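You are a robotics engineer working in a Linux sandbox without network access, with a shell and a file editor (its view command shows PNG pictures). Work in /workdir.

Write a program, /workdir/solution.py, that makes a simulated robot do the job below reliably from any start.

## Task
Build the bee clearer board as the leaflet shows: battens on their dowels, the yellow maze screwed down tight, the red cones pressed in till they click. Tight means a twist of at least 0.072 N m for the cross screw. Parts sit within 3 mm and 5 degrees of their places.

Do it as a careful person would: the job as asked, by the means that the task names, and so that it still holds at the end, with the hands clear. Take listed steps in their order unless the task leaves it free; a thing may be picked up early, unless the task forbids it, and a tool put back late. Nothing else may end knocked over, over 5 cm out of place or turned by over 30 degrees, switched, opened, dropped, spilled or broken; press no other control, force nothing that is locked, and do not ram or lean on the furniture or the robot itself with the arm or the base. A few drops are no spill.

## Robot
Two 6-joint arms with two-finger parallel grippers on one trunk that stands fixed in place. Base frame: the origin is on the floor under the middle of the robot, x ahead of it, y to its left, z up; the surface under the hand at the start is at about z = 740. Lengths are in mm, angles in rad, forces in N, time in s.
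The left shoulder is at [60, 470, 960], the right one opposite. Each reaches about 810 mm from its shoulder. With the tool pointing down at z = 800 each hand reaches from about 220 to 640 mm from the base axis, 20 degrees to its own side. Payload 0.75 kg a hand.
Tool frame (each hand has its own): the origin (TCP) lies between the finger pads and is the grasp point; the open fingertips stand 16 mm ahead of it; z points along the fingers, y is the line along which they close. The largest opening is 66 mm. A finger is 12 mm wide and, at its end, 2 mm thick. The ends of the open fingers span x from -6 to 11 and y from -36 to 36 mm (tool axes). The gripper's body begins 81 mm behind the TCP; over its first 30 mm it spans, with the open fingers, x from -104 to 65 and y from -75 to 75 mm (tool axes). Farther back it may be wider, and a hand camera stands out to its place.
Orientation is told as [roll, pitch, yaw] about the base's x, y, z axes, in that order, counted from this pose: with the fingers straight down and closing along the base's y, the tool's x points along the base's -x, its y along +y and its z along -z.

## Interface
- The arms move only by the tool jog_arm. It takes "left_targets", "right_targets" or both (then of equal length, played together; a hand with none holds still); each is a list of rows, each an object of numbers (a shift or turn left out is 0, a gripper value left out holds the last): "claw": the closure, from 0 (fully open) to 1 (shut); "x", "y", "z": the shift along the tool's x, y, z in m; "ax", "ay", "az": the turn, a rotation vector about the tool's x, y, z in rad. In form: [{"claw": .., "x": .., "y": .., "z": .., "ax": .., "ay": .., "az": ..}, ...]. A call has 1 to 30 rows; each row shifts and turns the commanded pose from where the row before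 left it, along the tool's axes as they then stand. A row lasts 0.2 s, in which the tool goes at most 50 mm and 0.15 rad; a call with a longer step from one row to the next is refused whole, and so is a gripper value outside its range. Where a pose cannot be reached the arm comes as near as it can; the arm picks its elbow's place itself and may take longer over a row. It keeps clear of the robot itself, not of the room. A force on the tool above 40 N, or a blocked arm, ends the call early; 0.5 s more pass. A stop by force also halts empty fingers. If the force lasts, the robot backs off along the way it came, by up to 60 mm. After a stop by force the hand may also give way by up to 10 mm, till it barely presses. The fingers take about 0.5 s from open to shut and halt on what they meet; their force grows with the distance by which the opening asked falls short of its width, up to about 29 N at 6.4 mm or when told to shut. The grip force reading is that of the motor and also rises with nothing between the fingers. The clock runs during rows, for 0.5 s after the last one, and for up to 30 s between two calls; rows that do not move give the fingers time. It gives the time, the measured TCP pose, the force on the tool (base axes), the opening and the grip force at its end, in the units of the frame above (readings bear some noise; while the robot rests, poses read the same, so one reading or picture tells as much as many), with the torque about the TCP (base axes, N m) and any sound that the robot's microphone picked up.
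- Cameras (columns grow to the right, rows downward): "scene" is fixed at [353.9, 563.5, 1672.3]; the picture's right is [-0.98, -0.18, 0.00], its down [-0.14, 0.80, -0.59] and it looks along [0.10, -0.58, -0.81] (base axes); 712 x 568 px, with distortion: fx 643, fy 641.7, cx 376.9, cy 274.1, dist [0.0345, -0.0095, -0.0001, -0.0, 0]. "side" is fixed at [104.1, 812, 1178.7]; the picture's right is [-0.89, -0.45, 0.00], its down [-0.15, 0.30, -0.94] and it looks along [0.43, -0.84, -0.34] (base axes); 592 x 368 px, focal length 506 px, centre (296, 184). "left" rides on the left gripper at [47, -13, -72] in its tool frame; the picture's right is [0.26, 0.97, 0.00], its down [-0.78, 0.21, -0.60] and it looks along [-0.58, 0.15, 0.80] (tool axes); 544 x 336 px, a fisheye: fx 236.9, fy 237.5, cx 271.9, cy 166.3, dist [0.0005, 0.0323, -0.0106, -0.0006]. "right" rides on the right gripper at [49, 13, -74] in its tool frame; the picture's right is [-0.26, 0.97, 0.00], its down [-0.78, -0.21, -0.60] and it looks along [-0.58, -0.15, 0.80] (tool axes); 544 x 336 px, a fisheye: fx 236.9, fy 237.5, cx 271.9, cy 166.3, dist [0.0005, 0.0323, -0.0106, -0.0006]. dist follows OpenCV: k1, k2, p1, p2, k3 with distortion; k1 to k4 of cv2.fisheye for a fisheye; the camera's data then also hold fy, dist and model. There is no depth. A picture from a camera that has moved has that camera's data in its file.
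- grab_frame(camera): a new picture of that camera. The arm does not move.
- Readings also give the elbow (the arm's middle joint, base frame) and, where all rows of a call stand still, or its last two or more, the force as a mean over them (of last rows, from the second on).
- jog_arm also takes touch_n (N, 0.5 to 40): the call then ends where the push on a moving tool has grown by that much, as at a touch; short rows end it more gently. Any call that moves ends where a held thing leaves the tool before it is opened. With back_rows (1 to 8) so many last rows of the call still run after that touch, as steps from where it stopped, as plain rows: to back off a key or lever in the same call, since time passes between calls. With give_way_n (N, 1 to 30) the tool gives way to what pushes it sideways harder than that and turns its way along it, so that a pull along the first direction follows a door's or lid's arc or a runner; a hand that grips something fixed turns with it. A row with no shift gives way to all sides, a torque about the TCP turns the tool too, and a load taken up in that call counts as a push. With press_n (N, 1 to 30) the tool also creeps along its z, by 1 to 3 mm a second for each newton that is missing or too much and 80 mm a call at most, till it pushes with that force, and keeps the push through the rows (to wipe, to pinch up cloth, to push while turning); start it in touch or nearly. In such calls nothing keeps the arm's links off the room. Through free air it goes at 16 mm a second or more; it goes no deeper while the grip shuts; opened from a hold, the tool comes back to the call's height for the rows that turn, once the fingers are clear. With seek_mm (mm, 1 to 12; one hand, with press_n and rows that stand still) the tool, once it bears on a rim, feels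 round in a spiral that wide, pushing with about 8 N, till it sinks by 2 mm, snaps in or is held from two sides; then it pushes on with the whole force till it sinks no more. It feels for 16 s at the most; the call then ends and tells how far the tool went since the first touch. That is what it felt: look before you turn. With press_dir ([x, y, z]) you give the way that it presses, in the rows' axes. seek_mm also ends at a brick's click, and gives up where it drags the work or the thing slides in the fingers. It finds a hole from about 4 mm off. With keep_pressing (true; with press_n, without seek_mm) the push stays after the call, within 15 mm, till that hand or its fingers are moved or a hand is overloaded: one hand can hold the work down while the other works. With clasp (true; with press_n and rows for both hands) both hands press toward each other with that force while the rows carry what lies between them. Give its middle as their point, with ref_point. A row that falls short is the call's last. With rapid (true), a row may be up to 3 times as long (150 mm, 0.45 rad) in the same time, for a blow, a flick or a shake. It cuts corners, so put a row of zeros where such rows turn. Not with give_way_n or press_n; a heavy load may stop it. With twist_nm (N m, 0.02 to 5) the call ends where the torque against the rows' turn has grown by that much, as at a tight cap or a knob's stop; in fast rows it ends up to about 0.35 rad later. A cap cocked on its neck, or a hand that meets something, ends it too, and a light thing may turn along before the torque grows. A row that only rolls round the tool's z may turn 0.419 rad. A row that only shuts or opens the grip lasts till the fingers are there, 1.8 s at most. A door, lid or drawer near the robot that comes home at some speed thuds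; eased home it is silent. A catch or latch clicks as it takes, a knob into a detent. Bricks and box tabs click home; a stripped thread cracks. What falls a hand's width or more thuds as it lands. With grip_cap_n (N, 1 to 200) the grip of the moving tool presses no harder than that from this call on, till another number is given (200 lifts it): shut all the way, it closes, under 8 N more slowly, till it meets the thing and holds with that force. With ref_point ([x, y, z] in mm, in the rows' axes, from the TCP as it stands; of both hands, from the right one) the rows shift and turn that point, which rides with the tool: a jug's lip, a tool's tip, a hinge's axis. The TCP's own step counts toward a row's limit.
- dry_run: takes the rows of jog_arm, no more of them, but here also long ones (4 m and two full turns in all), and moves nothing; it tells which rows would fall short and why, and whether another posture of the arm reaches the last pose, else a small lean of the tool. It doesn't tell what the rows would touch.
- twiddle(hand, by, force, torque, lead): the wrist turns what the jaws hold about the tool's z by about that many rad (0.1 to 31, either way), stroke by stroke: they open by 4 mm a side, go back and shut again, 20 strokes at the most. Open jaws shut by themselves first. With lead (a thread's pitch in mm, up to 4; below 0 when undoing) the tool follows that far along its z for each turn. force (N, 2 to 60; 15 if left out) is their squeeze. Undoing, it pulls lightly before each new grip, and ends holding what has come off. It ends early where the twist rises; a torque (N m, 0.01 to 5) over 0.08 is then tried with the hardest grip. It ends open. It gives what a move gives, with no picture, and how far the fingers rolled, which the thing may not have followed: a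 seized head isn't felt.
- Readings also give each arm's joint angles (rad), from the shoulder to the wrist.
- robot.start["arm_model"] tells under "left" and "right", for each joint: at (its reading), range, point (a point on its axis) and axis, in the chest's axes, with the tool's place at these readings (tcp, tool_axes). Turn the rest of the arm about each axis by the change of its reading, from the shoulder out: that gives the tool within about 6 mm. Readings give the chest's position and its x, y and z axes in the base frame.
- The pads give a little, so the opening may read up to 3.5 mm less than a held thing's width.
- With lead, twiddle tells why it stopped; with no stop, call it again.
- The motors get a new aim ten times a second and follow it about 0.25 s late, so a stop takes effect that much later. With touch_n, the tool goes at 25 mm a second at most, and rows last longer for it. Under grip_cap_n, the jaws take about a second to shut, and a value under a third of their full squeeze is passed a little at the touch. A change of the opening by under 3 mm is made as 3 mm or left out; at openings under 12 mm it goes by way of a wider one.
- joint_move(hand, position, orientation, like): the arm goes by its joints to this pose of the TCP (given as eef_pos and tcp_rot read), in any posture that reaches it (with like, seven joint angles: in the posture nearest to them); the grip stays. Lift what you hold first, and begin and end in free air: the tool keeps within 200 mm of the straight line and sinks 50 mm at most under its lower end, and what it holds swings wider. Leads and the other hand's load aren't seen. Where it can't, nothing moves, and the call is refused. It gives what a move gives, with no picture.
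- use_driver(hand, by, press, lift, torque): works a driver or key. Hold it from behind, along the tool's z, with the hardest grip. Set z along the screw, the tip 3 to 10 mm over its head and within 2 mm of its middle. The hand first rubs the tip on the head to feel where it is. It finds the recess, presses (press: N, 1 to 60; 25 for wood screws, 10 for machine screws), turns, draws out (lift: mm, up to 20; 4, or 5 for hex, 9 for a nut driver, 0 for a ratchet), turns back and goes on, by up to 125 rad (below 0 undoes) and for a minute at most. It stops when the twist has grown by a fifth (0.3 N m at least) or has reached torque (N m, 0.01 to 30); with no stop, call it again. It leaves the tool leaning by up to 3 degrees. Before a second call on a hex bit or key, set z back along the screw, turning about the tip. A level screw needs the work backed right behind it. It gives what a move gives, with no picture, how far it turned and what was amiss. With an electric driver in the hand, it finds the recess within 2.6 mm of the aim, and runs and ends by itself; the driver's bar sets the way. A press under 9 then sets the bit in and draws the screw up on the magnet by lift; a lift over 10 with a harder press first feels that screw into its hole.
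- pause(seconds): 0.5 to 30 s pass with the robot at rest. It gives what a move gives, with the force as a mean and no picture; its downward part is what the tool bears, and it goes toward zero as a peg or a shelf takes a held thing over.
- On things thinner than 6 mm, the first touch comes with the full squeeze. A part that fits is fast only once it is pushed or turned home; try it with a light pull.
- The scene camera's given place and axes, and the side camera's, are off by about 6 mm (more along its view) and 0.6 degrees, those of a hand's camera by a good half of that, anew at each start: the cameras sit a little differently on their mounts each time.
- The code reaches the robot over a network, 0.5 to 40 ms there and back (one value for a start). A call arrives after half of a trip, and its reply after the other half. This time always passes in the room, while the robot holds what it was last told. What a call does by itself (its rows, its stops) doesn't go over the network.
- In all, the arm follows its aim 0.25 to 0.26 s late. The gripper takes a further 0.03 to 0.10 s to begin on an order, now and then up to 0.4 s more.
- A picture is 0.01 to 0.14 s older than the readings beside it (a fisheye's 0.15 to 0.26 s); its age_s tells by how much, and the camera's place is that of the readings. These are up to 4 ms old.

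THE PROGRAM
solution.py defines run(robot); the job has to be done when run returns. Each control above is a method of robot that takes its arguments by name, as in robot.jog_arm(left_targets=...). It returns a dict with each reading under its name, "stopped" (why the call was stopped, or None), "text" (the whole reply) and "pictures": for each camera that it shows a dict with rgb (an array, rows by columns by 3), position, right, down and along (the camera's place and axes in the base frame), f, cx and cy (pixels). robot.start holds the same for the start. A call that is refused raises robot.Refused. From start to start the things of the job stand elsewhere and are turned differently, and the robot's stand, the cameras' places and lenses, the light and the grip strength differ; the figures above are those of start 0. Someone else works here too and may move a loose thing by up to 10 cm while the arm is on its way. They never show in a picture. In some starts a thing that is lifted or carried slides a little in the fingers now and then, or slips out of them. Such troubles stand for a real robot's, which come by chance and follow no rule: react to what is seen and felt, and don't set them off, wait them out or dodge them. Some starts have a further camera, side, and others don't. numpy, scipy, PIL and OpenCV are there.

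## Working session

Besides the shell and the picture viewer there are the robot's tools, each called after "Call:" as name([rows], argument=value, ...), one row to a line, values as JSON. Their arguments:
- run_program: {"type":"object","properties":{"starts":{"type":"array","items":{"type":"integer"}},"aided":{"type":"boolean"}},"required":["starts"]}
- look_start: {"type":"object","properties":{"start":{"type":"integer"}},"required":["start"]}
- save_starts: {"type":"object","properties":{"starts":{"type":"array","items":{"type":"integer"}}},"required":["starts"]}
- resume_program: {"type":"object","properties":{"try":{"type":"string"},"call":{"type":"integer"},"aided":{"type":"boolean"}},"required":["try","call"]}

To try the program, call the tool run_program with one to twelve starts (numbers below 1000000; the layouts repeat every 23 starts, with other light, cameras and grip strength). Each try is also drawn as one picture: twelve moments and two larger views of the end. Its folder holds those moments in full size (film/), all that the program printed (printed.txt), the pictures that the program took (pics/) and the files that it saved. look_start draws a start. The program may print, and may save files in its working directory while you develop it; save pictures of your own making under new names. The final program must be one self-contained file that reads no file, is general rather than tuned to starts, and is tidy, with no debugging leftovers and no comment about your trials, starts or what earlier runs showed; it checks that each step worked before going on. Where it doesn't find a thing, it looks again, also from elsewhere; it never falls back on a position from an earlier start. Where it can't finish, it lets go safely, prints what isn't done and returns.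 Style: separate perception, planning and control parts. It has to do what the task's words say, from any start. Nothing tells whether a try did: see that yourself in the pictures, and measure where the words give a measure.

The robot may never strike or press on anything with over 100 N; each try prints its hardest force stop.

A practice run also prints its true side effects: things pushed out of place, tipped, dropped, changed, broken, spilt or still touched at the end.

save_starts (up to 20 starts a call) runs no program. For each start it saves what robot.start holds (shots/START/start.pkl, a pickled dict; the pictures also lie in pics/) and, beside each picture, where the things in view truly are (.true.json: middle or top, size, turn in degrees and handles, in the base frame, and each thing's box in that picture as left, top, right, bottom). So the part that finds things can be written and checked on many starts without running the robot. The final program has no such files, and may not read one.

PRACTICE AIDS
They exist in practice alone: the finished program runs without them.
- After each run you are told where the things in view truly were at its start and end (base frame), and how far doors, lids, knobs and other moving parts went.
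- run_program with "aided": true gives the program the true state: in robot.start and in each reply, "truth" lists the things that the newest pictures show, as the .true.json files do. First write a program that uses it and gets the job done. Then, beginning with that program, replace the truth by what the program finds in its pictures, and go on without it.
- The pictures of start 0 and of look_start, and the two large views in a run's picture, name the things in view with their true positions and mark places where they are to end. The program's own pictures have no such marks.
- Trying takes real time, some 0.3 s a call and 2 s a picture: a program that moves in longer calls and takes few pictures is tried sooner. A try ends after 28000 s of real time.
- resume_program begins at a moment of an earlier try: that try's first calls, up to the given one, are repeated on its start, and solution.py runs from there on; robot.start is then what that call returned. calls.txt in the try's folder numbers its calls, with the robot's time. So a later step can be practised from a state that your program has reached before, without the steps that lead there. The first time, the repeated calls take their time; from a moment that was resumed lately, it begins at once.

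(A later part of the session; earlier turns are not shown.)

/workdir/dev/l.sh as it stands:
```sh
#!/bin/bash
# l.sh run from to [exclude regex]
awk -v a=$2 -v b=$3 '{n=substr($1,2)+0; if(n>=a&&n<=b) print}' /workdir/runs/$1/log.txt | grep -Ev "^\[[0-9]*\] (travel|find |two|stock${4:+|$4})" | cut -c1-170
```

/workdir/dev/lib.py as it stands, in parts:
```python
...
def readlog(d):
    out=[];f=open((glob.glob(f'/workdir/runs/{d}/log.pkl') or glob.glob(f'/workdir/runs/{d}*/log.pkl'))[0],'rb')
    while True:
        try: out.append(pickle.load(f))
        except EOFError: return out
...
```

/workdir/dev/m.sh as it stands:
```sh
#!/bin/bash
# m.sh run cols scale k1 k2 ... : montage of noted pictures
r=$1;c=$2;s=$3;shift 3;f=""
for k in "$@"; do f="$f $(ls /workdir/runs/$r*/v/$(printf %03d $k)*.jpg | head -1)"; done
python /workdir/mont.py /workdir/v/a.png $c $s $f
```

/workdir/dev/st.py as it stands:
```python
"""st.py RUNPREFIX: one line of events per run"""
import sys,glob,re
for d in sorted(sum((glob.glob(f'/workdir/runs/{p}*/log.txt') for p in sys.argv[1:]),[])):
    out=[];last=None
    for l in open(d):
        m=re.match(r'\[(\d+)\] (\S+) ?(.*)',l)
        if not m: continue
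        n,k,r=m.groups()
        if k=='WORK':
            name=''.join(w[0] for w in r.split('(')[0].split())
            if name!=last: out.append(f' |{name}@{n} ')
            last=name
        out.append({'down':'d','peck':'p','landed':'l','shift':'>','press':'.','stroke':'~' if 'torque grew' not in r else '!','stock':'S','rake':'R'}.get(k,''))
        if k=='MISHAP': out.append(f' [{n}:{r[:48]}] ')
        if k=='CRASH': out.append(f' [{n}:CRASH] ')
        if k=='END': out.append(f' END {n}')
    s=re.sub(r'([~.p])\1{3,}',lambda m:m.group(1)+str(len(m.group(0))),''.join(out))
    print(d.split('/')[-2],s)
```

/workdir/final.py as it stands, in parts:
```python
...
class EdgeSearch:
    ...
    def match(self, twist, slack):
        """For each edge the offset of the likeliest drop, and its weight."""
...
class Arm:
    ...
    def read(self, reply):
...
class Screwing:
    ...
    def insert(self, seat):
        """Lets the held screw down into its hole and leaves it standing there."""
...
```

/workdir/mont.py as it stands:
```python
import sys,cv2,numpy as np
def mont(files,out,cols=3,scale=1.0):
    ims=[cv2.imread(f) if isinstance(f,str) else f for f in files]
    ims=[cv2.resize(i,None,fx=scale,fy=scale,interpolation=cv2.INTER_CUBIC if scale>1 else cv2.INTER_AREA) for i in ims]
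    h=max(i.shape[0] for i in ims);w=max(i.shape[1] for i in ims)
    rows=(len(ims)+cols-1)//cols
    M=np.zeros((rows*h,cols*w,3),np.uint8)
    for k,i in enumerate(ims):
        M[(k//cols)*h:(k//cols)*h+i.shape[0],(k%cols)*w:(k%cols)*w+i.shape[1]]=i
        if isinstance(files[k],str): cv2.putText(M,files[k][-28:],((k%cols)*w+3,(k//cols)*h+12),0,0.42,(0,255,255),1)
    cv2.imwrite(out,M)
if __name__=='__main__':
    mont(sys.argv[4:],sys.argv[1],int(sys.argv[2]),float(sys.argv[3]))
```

```bash
cd /workdir && python dev/st.py 055; dev/l.sh 055_start48 770 880 "board|CK"| head -50; dev/l.sh 055_start62 195 215; grep -n "MISHAP" -B8 runs/055_start55/log.txt | cut -c1-150
```

```text
055_start48 S |nlb@41 pd>>>>>> |flb@175 pd |lsb@207 l |rsb@228 >l |m@263 pdpd |rs@295 pppdd |ls@324 p4dd~8!~13!~6 |c1@602 pd.. |c2@625 >>pd.. |c3@678 >pd... |c4@718 >> [737:stopped in row 27 (right hand): the held thing l] SSS [807:no cone is to be found] SSS [875:no cone is to be found]  END 877
055_start52 S |nlb@41 pd>> |flb@121 pd |lsb@159 ll |rsb@188 >l |m@225 pd |rs@250 pdd |ls@269 pdd~9!~17!~6 |c1@561 >>pd.. |c3@614 >pd.. |c2@652 >>pd.. |c4@701 >>pd... END 763
055_start54 S |nlb@42 pd>> |flb@120 pd |lsb@156 l |rsb@179 >l |m@218 pdpd |rs@252 pddpddppddpddpddpddppddpddppddpddppddppddpddpdd |ls@420 pdd~10!~15!~6 |c2@718 >>pdpd.. |c1@781 >>pd.. |c3@827 > |c4@842 >pdpd.. |c3@887 >pdpd.. END 945
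055_start55 S |nlb@41 pd>> |flb@120  [137:the board is not seen where it was] Spd |lsb@206 l |rsb@226 >l |m@265 pd |rs@290 pdd |ls@314 p10dd~9!~14!~6 |c1@662 > |c2@677 > |c1@691 pd.. |c3@715 >>pd.. |c2@765 >>pd... |c4@822 >>pd.. END 881
055_start56 S |nlb@41 pd>> |flb@116 pd |lsb@152 l |rsb@177 >l |m@215 RSpd |rs@265 pdd |ls@286 p13dd~10!~14!~6 |c1@654 pd.. |c2@678 >pdpdpdpd... |c3@742 > |c4@758 >pd.. |c3@790 >>pd.. END 850
055_start62 S |nlb@41 pd> |flb@108 pd |lsb@144 l |rsb@165 >l |m@204 R [204:no maze can be taken where it lies] SR [229:no maze can be taken where it lies] SR [253:no maze can be taken where it lies]  END 255
[807] MISHAP no cone is to be found
[875] MISHAP no cone is to be found
[877] END t=1517 cpu=118 wall=1401
[195] over (3.9 -5.0 22.9 3.7 -4.9 31.6) (2.6 -0.3 -0.6)
[196] landed (-1.9 -5.5 9.0 -1.9 -5.2 8.8) (-5.0 -1.7 5.0)
[199] home (1.6 -1.2 3.1 1.6 -2.5 3.5) (-0.3 0.8 1.5)
[203] board #65 0.99 241 w0.98 (0.0 0.2 0.6 2.2 -1.0 -0.0)
[203] short batten #66 1.00 136 w0.97 (0.4 -0.0 0.1 -19.2 4.1 -0.5)
[203] sits short batten (0.3 0.3)
[204] CK t=359 cpu=54 wall=332
[204] WORK maze (738.9 -465.3 739.7)
[204] rake inf
[204] MISHAP no maze can be taken where it lies
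[206] CK t=362 cpu=54 wall=334
[209] board #67 0.96 162 w0.92 (0.5 0.0 0.4 0.1 -1.9 0.1)
[211] board #68 0.90 144 w0.84 (-0.6 -0.2 1.3 -2.2 1.4 -1.9)
[213] board #69 0.98 331 w0.98 (-0.0 -0.1 0.8 -1.0 -0.6 0.7)
[215] board #70 0.95 75 w0.90 (-0.5 -0.1 0.4 -0.6 0.3 -0.9)
126-[122] travel 1 (-1.4 0.5 -1.8 -2.0 7.2 -0.8)
127-[123] long batten #43 0.98 155 w0.97 (10.6 -4.9 -4.5 6.4 -7.7 -3.1)
128-[124] long batten #44 0.93 81 w0.91 (0.0 2.7 0.4 -1.7 1.5 1.4)
129-[131] reached (-0.1 -0.3 0.2 0.2 1.6 -6.5) (-1.2 0.0 -1.7 -2.4 1.1 6.8)
130-[132] shut 19.00 19.00 25.90 26.00
131-[137] long batten #45 0.96 118 w0.95 (-0.3 0.3 1.4 3.0 -16.8 -2.9)
132-[137] board #46 0.61 51 w0.53 (-0.4 -1.1 -0.2 -1.4 -1.0 1.2)
133-[137] board #47 0.63 53 w0.55 (-0.3 -1.3 -0.5 -0.8 -1.1 3.0)
134:[137] MISHAP the board is not seen where it was
```

```bash
cd /workdir && dev/l.sh 055_start48 718 745 "xx"| head -50; grep -n "travel" runs/055_start48/log.txt | tail -42 | head -6; python - <<'E'
import sys;sys.path.insert(0,'/workdir/dev')
from lib import *
L=readlog('055_start48');L=[e for e in L if not e[0].startswith('note')]
for n in range(727,740):
    name,k,r=L[n]
    if name=='jog_arm': print(n,len(next(iter(k.values()))),r['right_eef_pos'],r['right_tcp_rot'],r['right_gripper_width'],r['right_gripper_force'],r['right_force'],r['stopped'],re.findall('heard.*',r['text']))
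    else: print(n,name)
E
```

```text
[718] CK t=1256 cpu=84 wall=1193
[718] WORK cone 4 (389.4 -546.1 756.6)
[718] shift cone right 4.01 (389.7 -485.8 757.0) 106.50
[720] cone #158 1.00 78 w0.98 (5.0 1.1 0.4 -3.7 5.4 -4.1)
[722] reached (-0.2 -0.7 0.7 -3.5 -3.2 0.9)
[723] shut 27.70 19.60
[726] cone #159 1.00 77 w0.98 (-0.8 -0.3 1.2 1.7 -3.6 -3.4)
[728] put (-0.0 0.1 0.2 0.2 2.0 1.9)
[730] CK t=1277 cpu=86 wall=1207
[730] WORK cone 4 (389.7 -485.8 757.0)
[730] shift cone right 2.85 (469.7 -482.7 749.4) 16.00
[732] cone #160 0.98 84 w0.96 (-0.0 -0.1 -0.7 1.8 -2.9 6.1)
[734] reached (0.6 0.3 0.1 3.0 -7.0 3.0)
[735] shut 34.30 17.20
[737] MISHAP stopped in row 27 (right hand): the held thing left the tool; the commanded pose is now the measured one
[738] HEARD heard: thud
[739] HEARD heard: thud
[740] CK t=1298 cpu=87 wall=1220
[743] board #161 0.97 109 w0.89 (0.4 -0.1 0.5 -0.4 -1.7 0.1)
[745] board #162 0.98 235 w0.95 (0.2 -0.0 -0.7 1.0 -1.1 0.3)
607:[797] travel 1 (0.3 -0.2 2.2 -4.8 -8.8 3.4)
609:[799] travel 1 (-2.3 -1.2 -7.9 -1.9 21.5 5.5)
611:[801] travel 1 (3.2 -0.3 3.4 -3.0 -7.0 -10.5)
613:[803] travel 1 (1.6 1.7 1.0 12.7 -10.5 -0.3)
615:[805] travel 1 (-2.0 -0.5 -6.9 5.4 20.1 -7.1)
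618:[807] travel 1 (0.8 -0.1 3.8 -4.7 -20.0 3.3)
727 4 [413.4, -465.5, 762.3] [-0.206, 0.468, 0.545] 27.7 19.0 [-3.9, -0.6, 3.1] None []
728 4 [413.0, -465.9, 756.1] [-0.208, 0.471, 0.546] 27.7 19.0 [-4.5, -1.8, 2.6] None []
729 4 [412.5, -465.6, 756.5] [-0.204, 0.473, 0.545] 45.6 0.2 [-1.6, -0.3, -0.5] None []
730 5 [413.9, -465.8, 795.3] [-0.208, 0.473, 0.544] 45.6 0.0 [5.4, 1.3, -1.6] None []
731 12 [412.8, -470.1, 792.9] [-0.033, 0.649, 0.569] 45.6 0.1 [-3.0, 0.3, 2.3] None []
732 grab_frame
733 4 [412.0, -470.7, 759.5] [-0.033, 0.649, 0.571] 45.6 0.1 [-4.3, 0.2, 1.9] None []
734 4 [412.7, -470.5, 753.7] [-0.03, 0.651, 0.572] 45.6 0.0 [-4.9, -0.1, 2.0] None []
735 4 [413.0, -470.5, 753.9] [-0.031, 0.651, 0.573] 34.3 17.2 [-2.4, -0.6, 0.2] None []
736 4 [413.7, -470.4, 784.8] [-0.033, 0.647, 0.572] 34.3 18.0 [6.1, 0.2, -3.3] None []
737 30 [464.9, -472.7, 806.9] [-0.609, -0.436, -0.815] 12.9 0.0 [-1.3, -1.3, 1.8] stopped in row 27 (right hand): the held thing left the tool; the commanded pose is now the measured one []
738 4 [464.9, -472.6, 806.9] [-0.609, -0.437, -0.813] 0.0 0.0 [-0.2, -0.2, -0.2] None ['heard: thud']
739 4 [464.8, -472.4, 806.9] [-0.608, -0.436, -0.815] 14.0 0.0 [0.7, 0.4, -0.1] None ['heard: thud']
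```

```bash
cd /workdir && cat > dev/cg.py <<'E'
import glob,re,sys
for p in sys.argv[1:]:
  for d in sorted(glob.glob(f'runs/{p}*/log.txt')):
    L=open(d).read().splitlines();out=[];kind=None
    for i,l in enumerate(L):
        if ' shift cone' in l: kind='R' if l.endswith('16.00') else 'c' if l.endswith('106.50') else 's'
        elif ' shift ' in l or ' WORK ' in l: kind=None;work=l
        elif ' fit ' in l and 'cone' in work: kind='F'
        m=re.match(r'\[(\d+)\] shut (\S+)',l)
        if m and kind: out.append(f'{kind}{float(m.group(2)):.0f}'+(f'@{m.group(1)}' if kind in 'Rc' and float(m.group(2))>30 else ''));kind=None
    print(d.split('/')[1],' '.join(out))
E
python dev/cg.py 04 054 055 | awk 'NF>1'; dev/m.sh 055_start48 2 1.3 159 160
```

```text
054_start47 c34@99 c34@561 R28 F28 F28
054_start51 c33@555 R34@567 F28 R34@603 F28 R28 F28 c32@673 R28 F28
054_start53 c28 R28 F28 c33@683 R34@698 F28 c33@736 c28 R31@762 F28 R34@796 F28 F28
054_start58 R28 F28 c33@554 R28 F28 F28 F28
055_start48 R28 s28 F28 c33@634 R28 F28 R28 F28 c28 R34@735
055_start52 c33@569 R28 F28 R28 F28 c33@659 R28 F28 c33@708 R28 F28
055_start54 c33@727 R28 F28 c33@787 R28 F28 c33@834 R28 F28 R28 F28
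055_start55 c33@669 R28 F28 c33@721 R28 F28 c33@773 R27 F28 c28 R28 F28
055_start56 R28 F28 R28 F28 c33@750 R28 F28 c30@797 R28 F28
```

View /workdir/v/a.png

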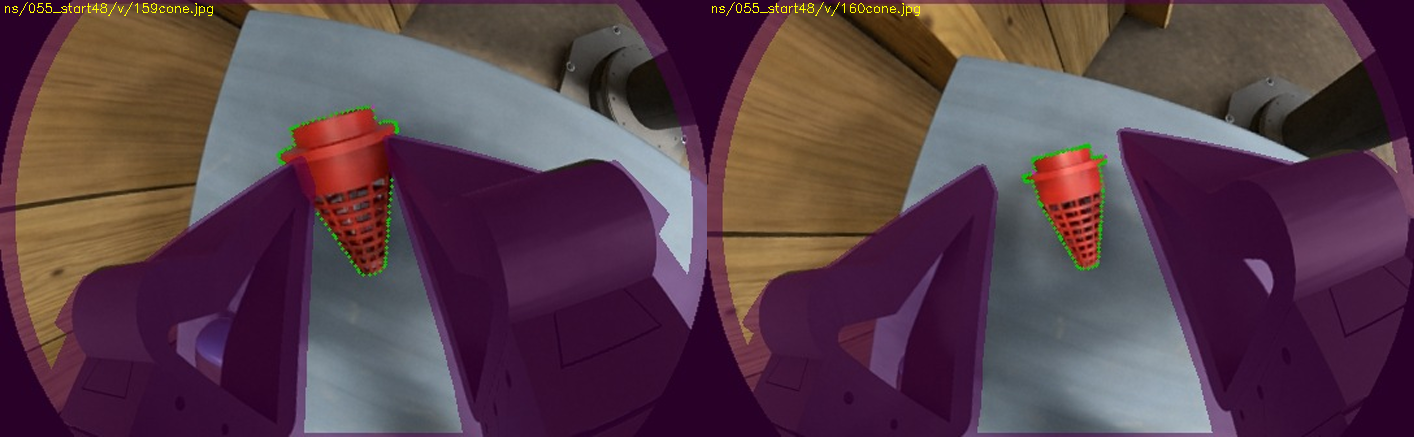

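```bash
cd /workdir && dev/l.sh 055_start54 252 330 "board|maze|CK" | cut -c1-130 | head -60; dev/l.sh 055_start56 286 380 "board|maze|CK" | cut -c1-130
```

```text
[252] WORK right screw (722.2 -408.5 759.4)
[252] fit right 3.12 27.94
[254] screw block #80 1.00 74 w0.97 (1.1 0.7 1.0 -4.3 1.1 0.6)
[256] reached (-0.2 -0.9 -0.3 -2.5 -1.5 2.4)
[257] shut 7.70 33.20
[262] screw #83 0.38 9 w0.03 (-0.2 -0.6 0.2 -4.3 8.6 -4.2)
[262] screw #84 0.83 19 w0.67 (4.0 -4.0 -1.3 -12.9 21.9 -11.6)
[269] peck (-0.1 0.3 0.0) (-0.7 -0.9 -2.2)
[270] down -2.25 (0.3 -0.8 2.8)
[271] down -2.19 (1.0 1.5 6.9)
[275] peck (0.2 -0.3 0.0) (0.4 -0.1 -2.1)
[276] down -2.02 (-0.5 -0.3 6.3)
[277] down -2.47 (-0.5 1.4 7.0)
[285] peck (0.2 1.9 0.0) (0.2 0.9 -1.0)
[290] screw #87 0.83 19 w0.64 (0.0 0.1 0.0 0.2 -4.0 1.1)
[298] peck (-0.4 -0.2 0.0) (-0.1 -0.5 -2.5)
[299] down -2.63 (3.8 6.1 -0.5)
[300] down -2.81 (-1.1 0.0 6.4)
[307] peck (0.1 0.2 0.0) (0.4 0.9 -2.3)
[308] down -2.52 (0.1 0.8 4.6)
[309] down -2.59 (-0.9 0.2 6.4)
[313] peck (-0.4 0.2 0.0) (-0.2 -0.9 -2.4)
[314] down -2.53 (1.8 2.6 6.5)
[315] down -2.65 (-3.3 -3.0 8.2)
[318] screw #90 0.84 19 w0.66 (-0.0 0.1 -0.0 -0.5 -1.4 0.1)
[322] peck (-0.1 -0.3 0.0) (-0.3 -0.3 -2.2)
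[323] down -2.70 (-0.1 2.8 4.1)
[324] down -2.83 (-1.5 -0.7 6.3)
[328] peck (0.3 -0.4 0.0) (-0.2 -0.5 -0.9)
[286] WORK left screw (621.7 -499.1 759.3)
[286] fit right 0.05 3.94
[288] screw block #95 0.91 76 w0.62 (0.7 2.2 0.9 0.9 -0.7 5.3)
[290] reached (0.5 -0.7 0.3 -4.9 -2.1 -2.7)
[291] shut 7.80 27.90
[296] screw #98 0.10 2 w0.01 (0.4 0.5 0.1 -2.5 0.6 -0.1)
[296] screw #99 0.87 13 w0.75 (-0.4 -0.8 4.3 119.5 -112.1 3.2)
[299] peck (0.0 -0.1 0.0) (1.5 1.7 3.7)
[307] peck (-0.8 0.0 0.0) (0.8 1.3 3.6)
[315] peck (-1.0 -1.5 0.0) (-1.1 -1.8 -0.8)
[319] screw #102 0.94 17 w0.86 (0.1 0.0 0.0 -30.2 16.4 1.1)
[323] peck (-0.2 -0.2 0.0) (1.2 0.8 2.8)
[331] peck (-0.3 -1.0 0.0) (0.0 -1.1 -0.8)
[339] peck (0.5 0.9 0.0) (1.9 2.2 2.7)
[342] screw #105 0.92 16 w0.81 (-0.1 0.1 -0.0 8.4 -2.5 -0.4)
[350] peck (-0.8 -0.8 0.0) (0.9 1.1 3.0)
[358] peck (0.8 2.6 0.0) (1.6 3.9 2.7)
[366] peck (0.6 1.1 0.0) (1.7 2.5 2.8)
[369] screw #108 0.91 15 w0.81 (-0.0 -0.0 -0.0 6.0 -3.3 -0.2)
[372] peck (-0.1 0.1 0.0) (1.1 1.7 3.0)
[377] peck (-0.2 0.3 0.0) (1.9 1.2 2.8)
```

```bash
cd /workdir && ls runs/055_start54/v | sed -n 80,104p | tr '\n' ' '; python - <<'E'
import cv2,glob,sys
sys.path.insert(0,'/workdir')
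from mont import mont
ims=[]
for r,ks in (('055_start54',(80,84,87,90)),('055_start56',(95,99,102,105))):
    for k in ks:
        im=cv2.imread(glob.glob(f'runs/{r}/v/{k:03d}*')[0]);ims.append(cv2.resize(im[50:190,180:340],None,fx=2.4,fy=2.4,interpolation=cv2.INTER_CUBIC))
mont(ims,'v/a.png',4)
E
```

```text
080screw.jpg 081board.jpg 082maze.jpg 083screw.jpg 084screw.jpg 085board.jpg 086maze.jpg 087screw.jpg 088board.jpg 089maze.jpg 090screw.jpg 091board.jpg 092maze.jpg 093screw.jpg 094board.jpg 095maze.jpg 096screw.jpg 097board.jpg 098maze.jpg 099screw.jpg 100board.jpg 101maze.jpg 102screw.jpg 103in.jpg 104screw.jpg 
```

View /workdir/v/a.png

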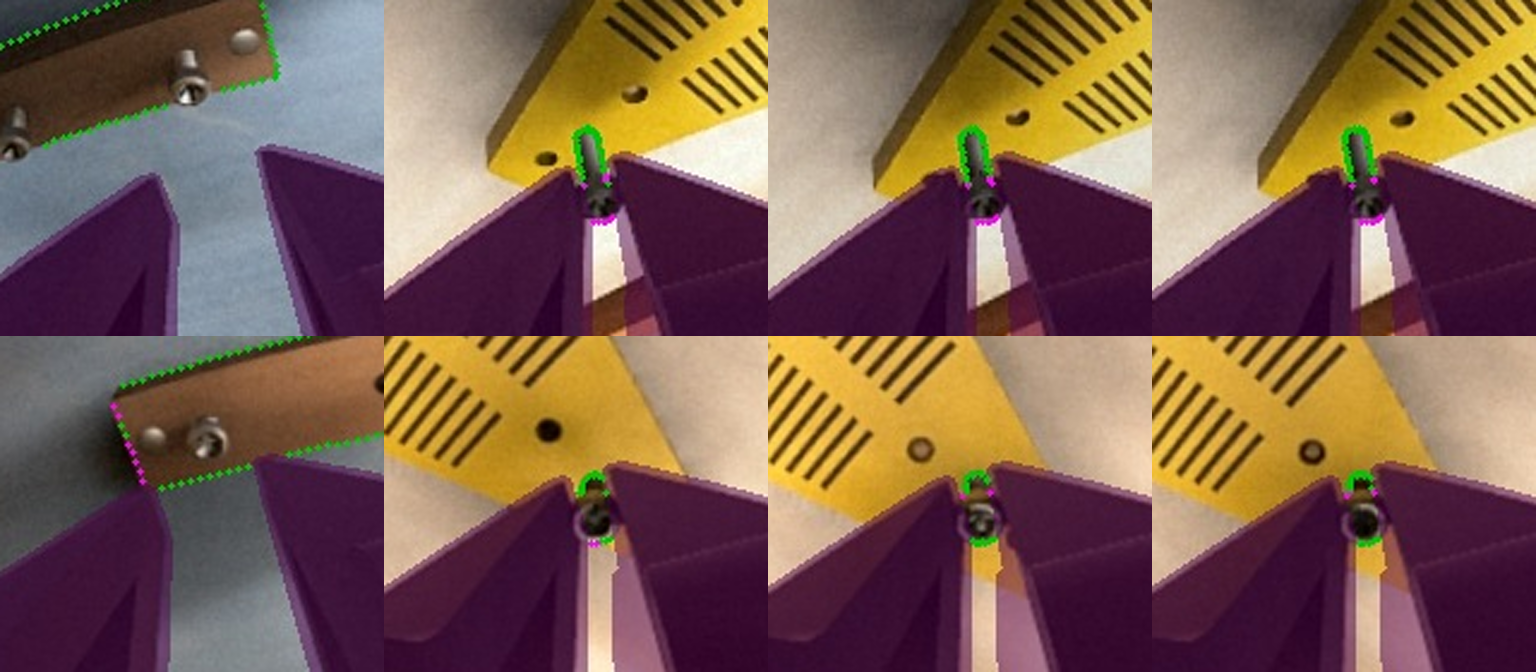

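```bash
cd /workdir && dev/l.sh 055_start55 314 395 "board|maze|CK" | cut -c1-110; dev/l.sh 055_start56 690 742 "board|CK" | cut -c1-110; grep -n "class Screw:" -A17 src/20_shapes.py
```

```text
[314] WORK left screw (619.6 -555.2 759.4)
[314] fit right 0.07 3.94
[316] screw block #103 0.98 81 w0.88 (-0.6 0.9 0.6 -0.9 -1.7 -0.3)
[320] reached (-0.5 -0.2 -0.3 0.1 4.0 -0.9)
[321] shut 8.00 25.90
[326] screw #106 0.98 19 w0.90 (-0.4 -0.4 0.0 -8.4 9.6 -0.9)
[334] peck (-0.4 0.3 0.0) (1.2 1.5 0.3)
[338] peck (-0.2 -0.1 0.0) (0.2 -0.2 -1.5)
[346] peck (0.9 1.0 0.0) (0.7 0.3 -1.5)
[349] screw #109 0.98 19 w0.90 (-0.0 -0.0 0.0 -2.4 0.8 -0.2)
[355] peck (-0.0 -0.2 0.0) (1.0 1.0 0.1)
[363] peck (0.2 0.6 0.0) (0.8 0.3 -0.3)
[370] peck (0.3 -0.0 0.0) (-0.7 -0.6 -0.5)
[373] screw #112 0.96 18 w0.88 (0.1 0.0 0.0 2.9 0.2 0.2)
[381] peck (0.4 -1.3 0.0) (0.6 -1.6 -0.9)
[389] peck (-0.4 1.2 0.0) (0.1 1.4 -1.6)
[690] put (-1.1 -0.4 1.3 3.5 9.2 -2.8)
[692] WORK cone 2 (341.0 275.0 746.2)
[692] fit left 0.18 0.00
[694] cone #159 0.99 91 w0.97 (-1.3 -0.3 1.0 -1.6 -0.1 0.9)
[697] reached (0.2 0.2 -0.6 -2.4 0.2 0.6)
[698] shut 27.60 18.60
[702] cone #160 0.83 67 w0.80 (0.0 0.4 0.3 84.0 0.3 0.8)
[704] cone #162 0.95 77 w0.84 (-0.0 -0.2 -0.8 -56.8 0.3 0.5)
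[707] peck (-0.3 -0.2 0.0) (1.4 -2.0 2.2)
[708] down (2.1 -3.3 8.3) (-1.6 2.2 12.4)
[711] cone #164 0.82 67 w0.69 (0.1 0.3 0.2 63.3 -6.5 0.6)
[716] peck (0.4 0.1 0.0) (1.5 -1.2 2.1)
[717] down (1.6 -2.6 7.5) (1.1 -0.5 11.6)
[720] cone #166 1.00 84 w0.98 (0.2 0.5 0.4 23.4 -30.2 1.1)
[724] peck (0.2 0.0 0.0) (1.4 -1.2 2.6)
[725] down (2.4 -3.1 8.5) (0.6 -1.2 12.7)
[728] cone #168 1.00 81 w0.98 (0.1 0.2 -0.2 22.2 -11.1 -0.1)
[735] peck (0.4 -0.6 0.0) (-1.8 -0.8 -1.9)
[736] down (-0.8 -0.7 3.6) (-2.0 -0.7 5.5)
[737] press 12 (434.9 54.6 770.9) (1.2 -1.8 10.8) False
[738] press 17 (435.0 54.5 770.6) (1.3 -0.5 15.9) False
[739] HEARD heard: snap
[739] press 22 (435.1 54.1 769.4) (6.1 -8.3 19.9) True
[742] WORK cone 3 (383.7 -549.5 757.3)
[742] shift cone right 2.54 (557.0 -490.6 757.0) 106.50
200:class Screw:
201-    """Origin in the middle of the head's underside, z up."""
202-
203-    name = "screw"
204-    LENGTH, HEAD, HEAD_RADIUS, PITCH = 16.0, 4.0, 4.3, 0.8
205-    STANDING = 5.0                          # how proud its head stands when the thread first bears
206-    SECTIONS = [(-LENGTH, 1.8, 0.8 - LENGTH, 2.3), (0.8 - LENGTH, 2.3, 0, 2.3),
207-                (0, HEAD_RADIUS, 3.0, HEAD_RADIUS), (3.0, HEAD_RADIUS, HEAD, 3.5)]
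208-    GRIPPED = (5.5, 10)
209-    blocks, holes = turned_blocks(SECTIONS[1:]), np.array([-LENGTH * EZ])
210-
211-    def edges(self, eye):
212-        return turned_silhouette(self.SECTIONS, eye, STEEL, 0.8)
213-
214-
215-class ScrewBlock:
216-    """The block that the screws stand in. Origin in the middle of its underside."""
217-
```

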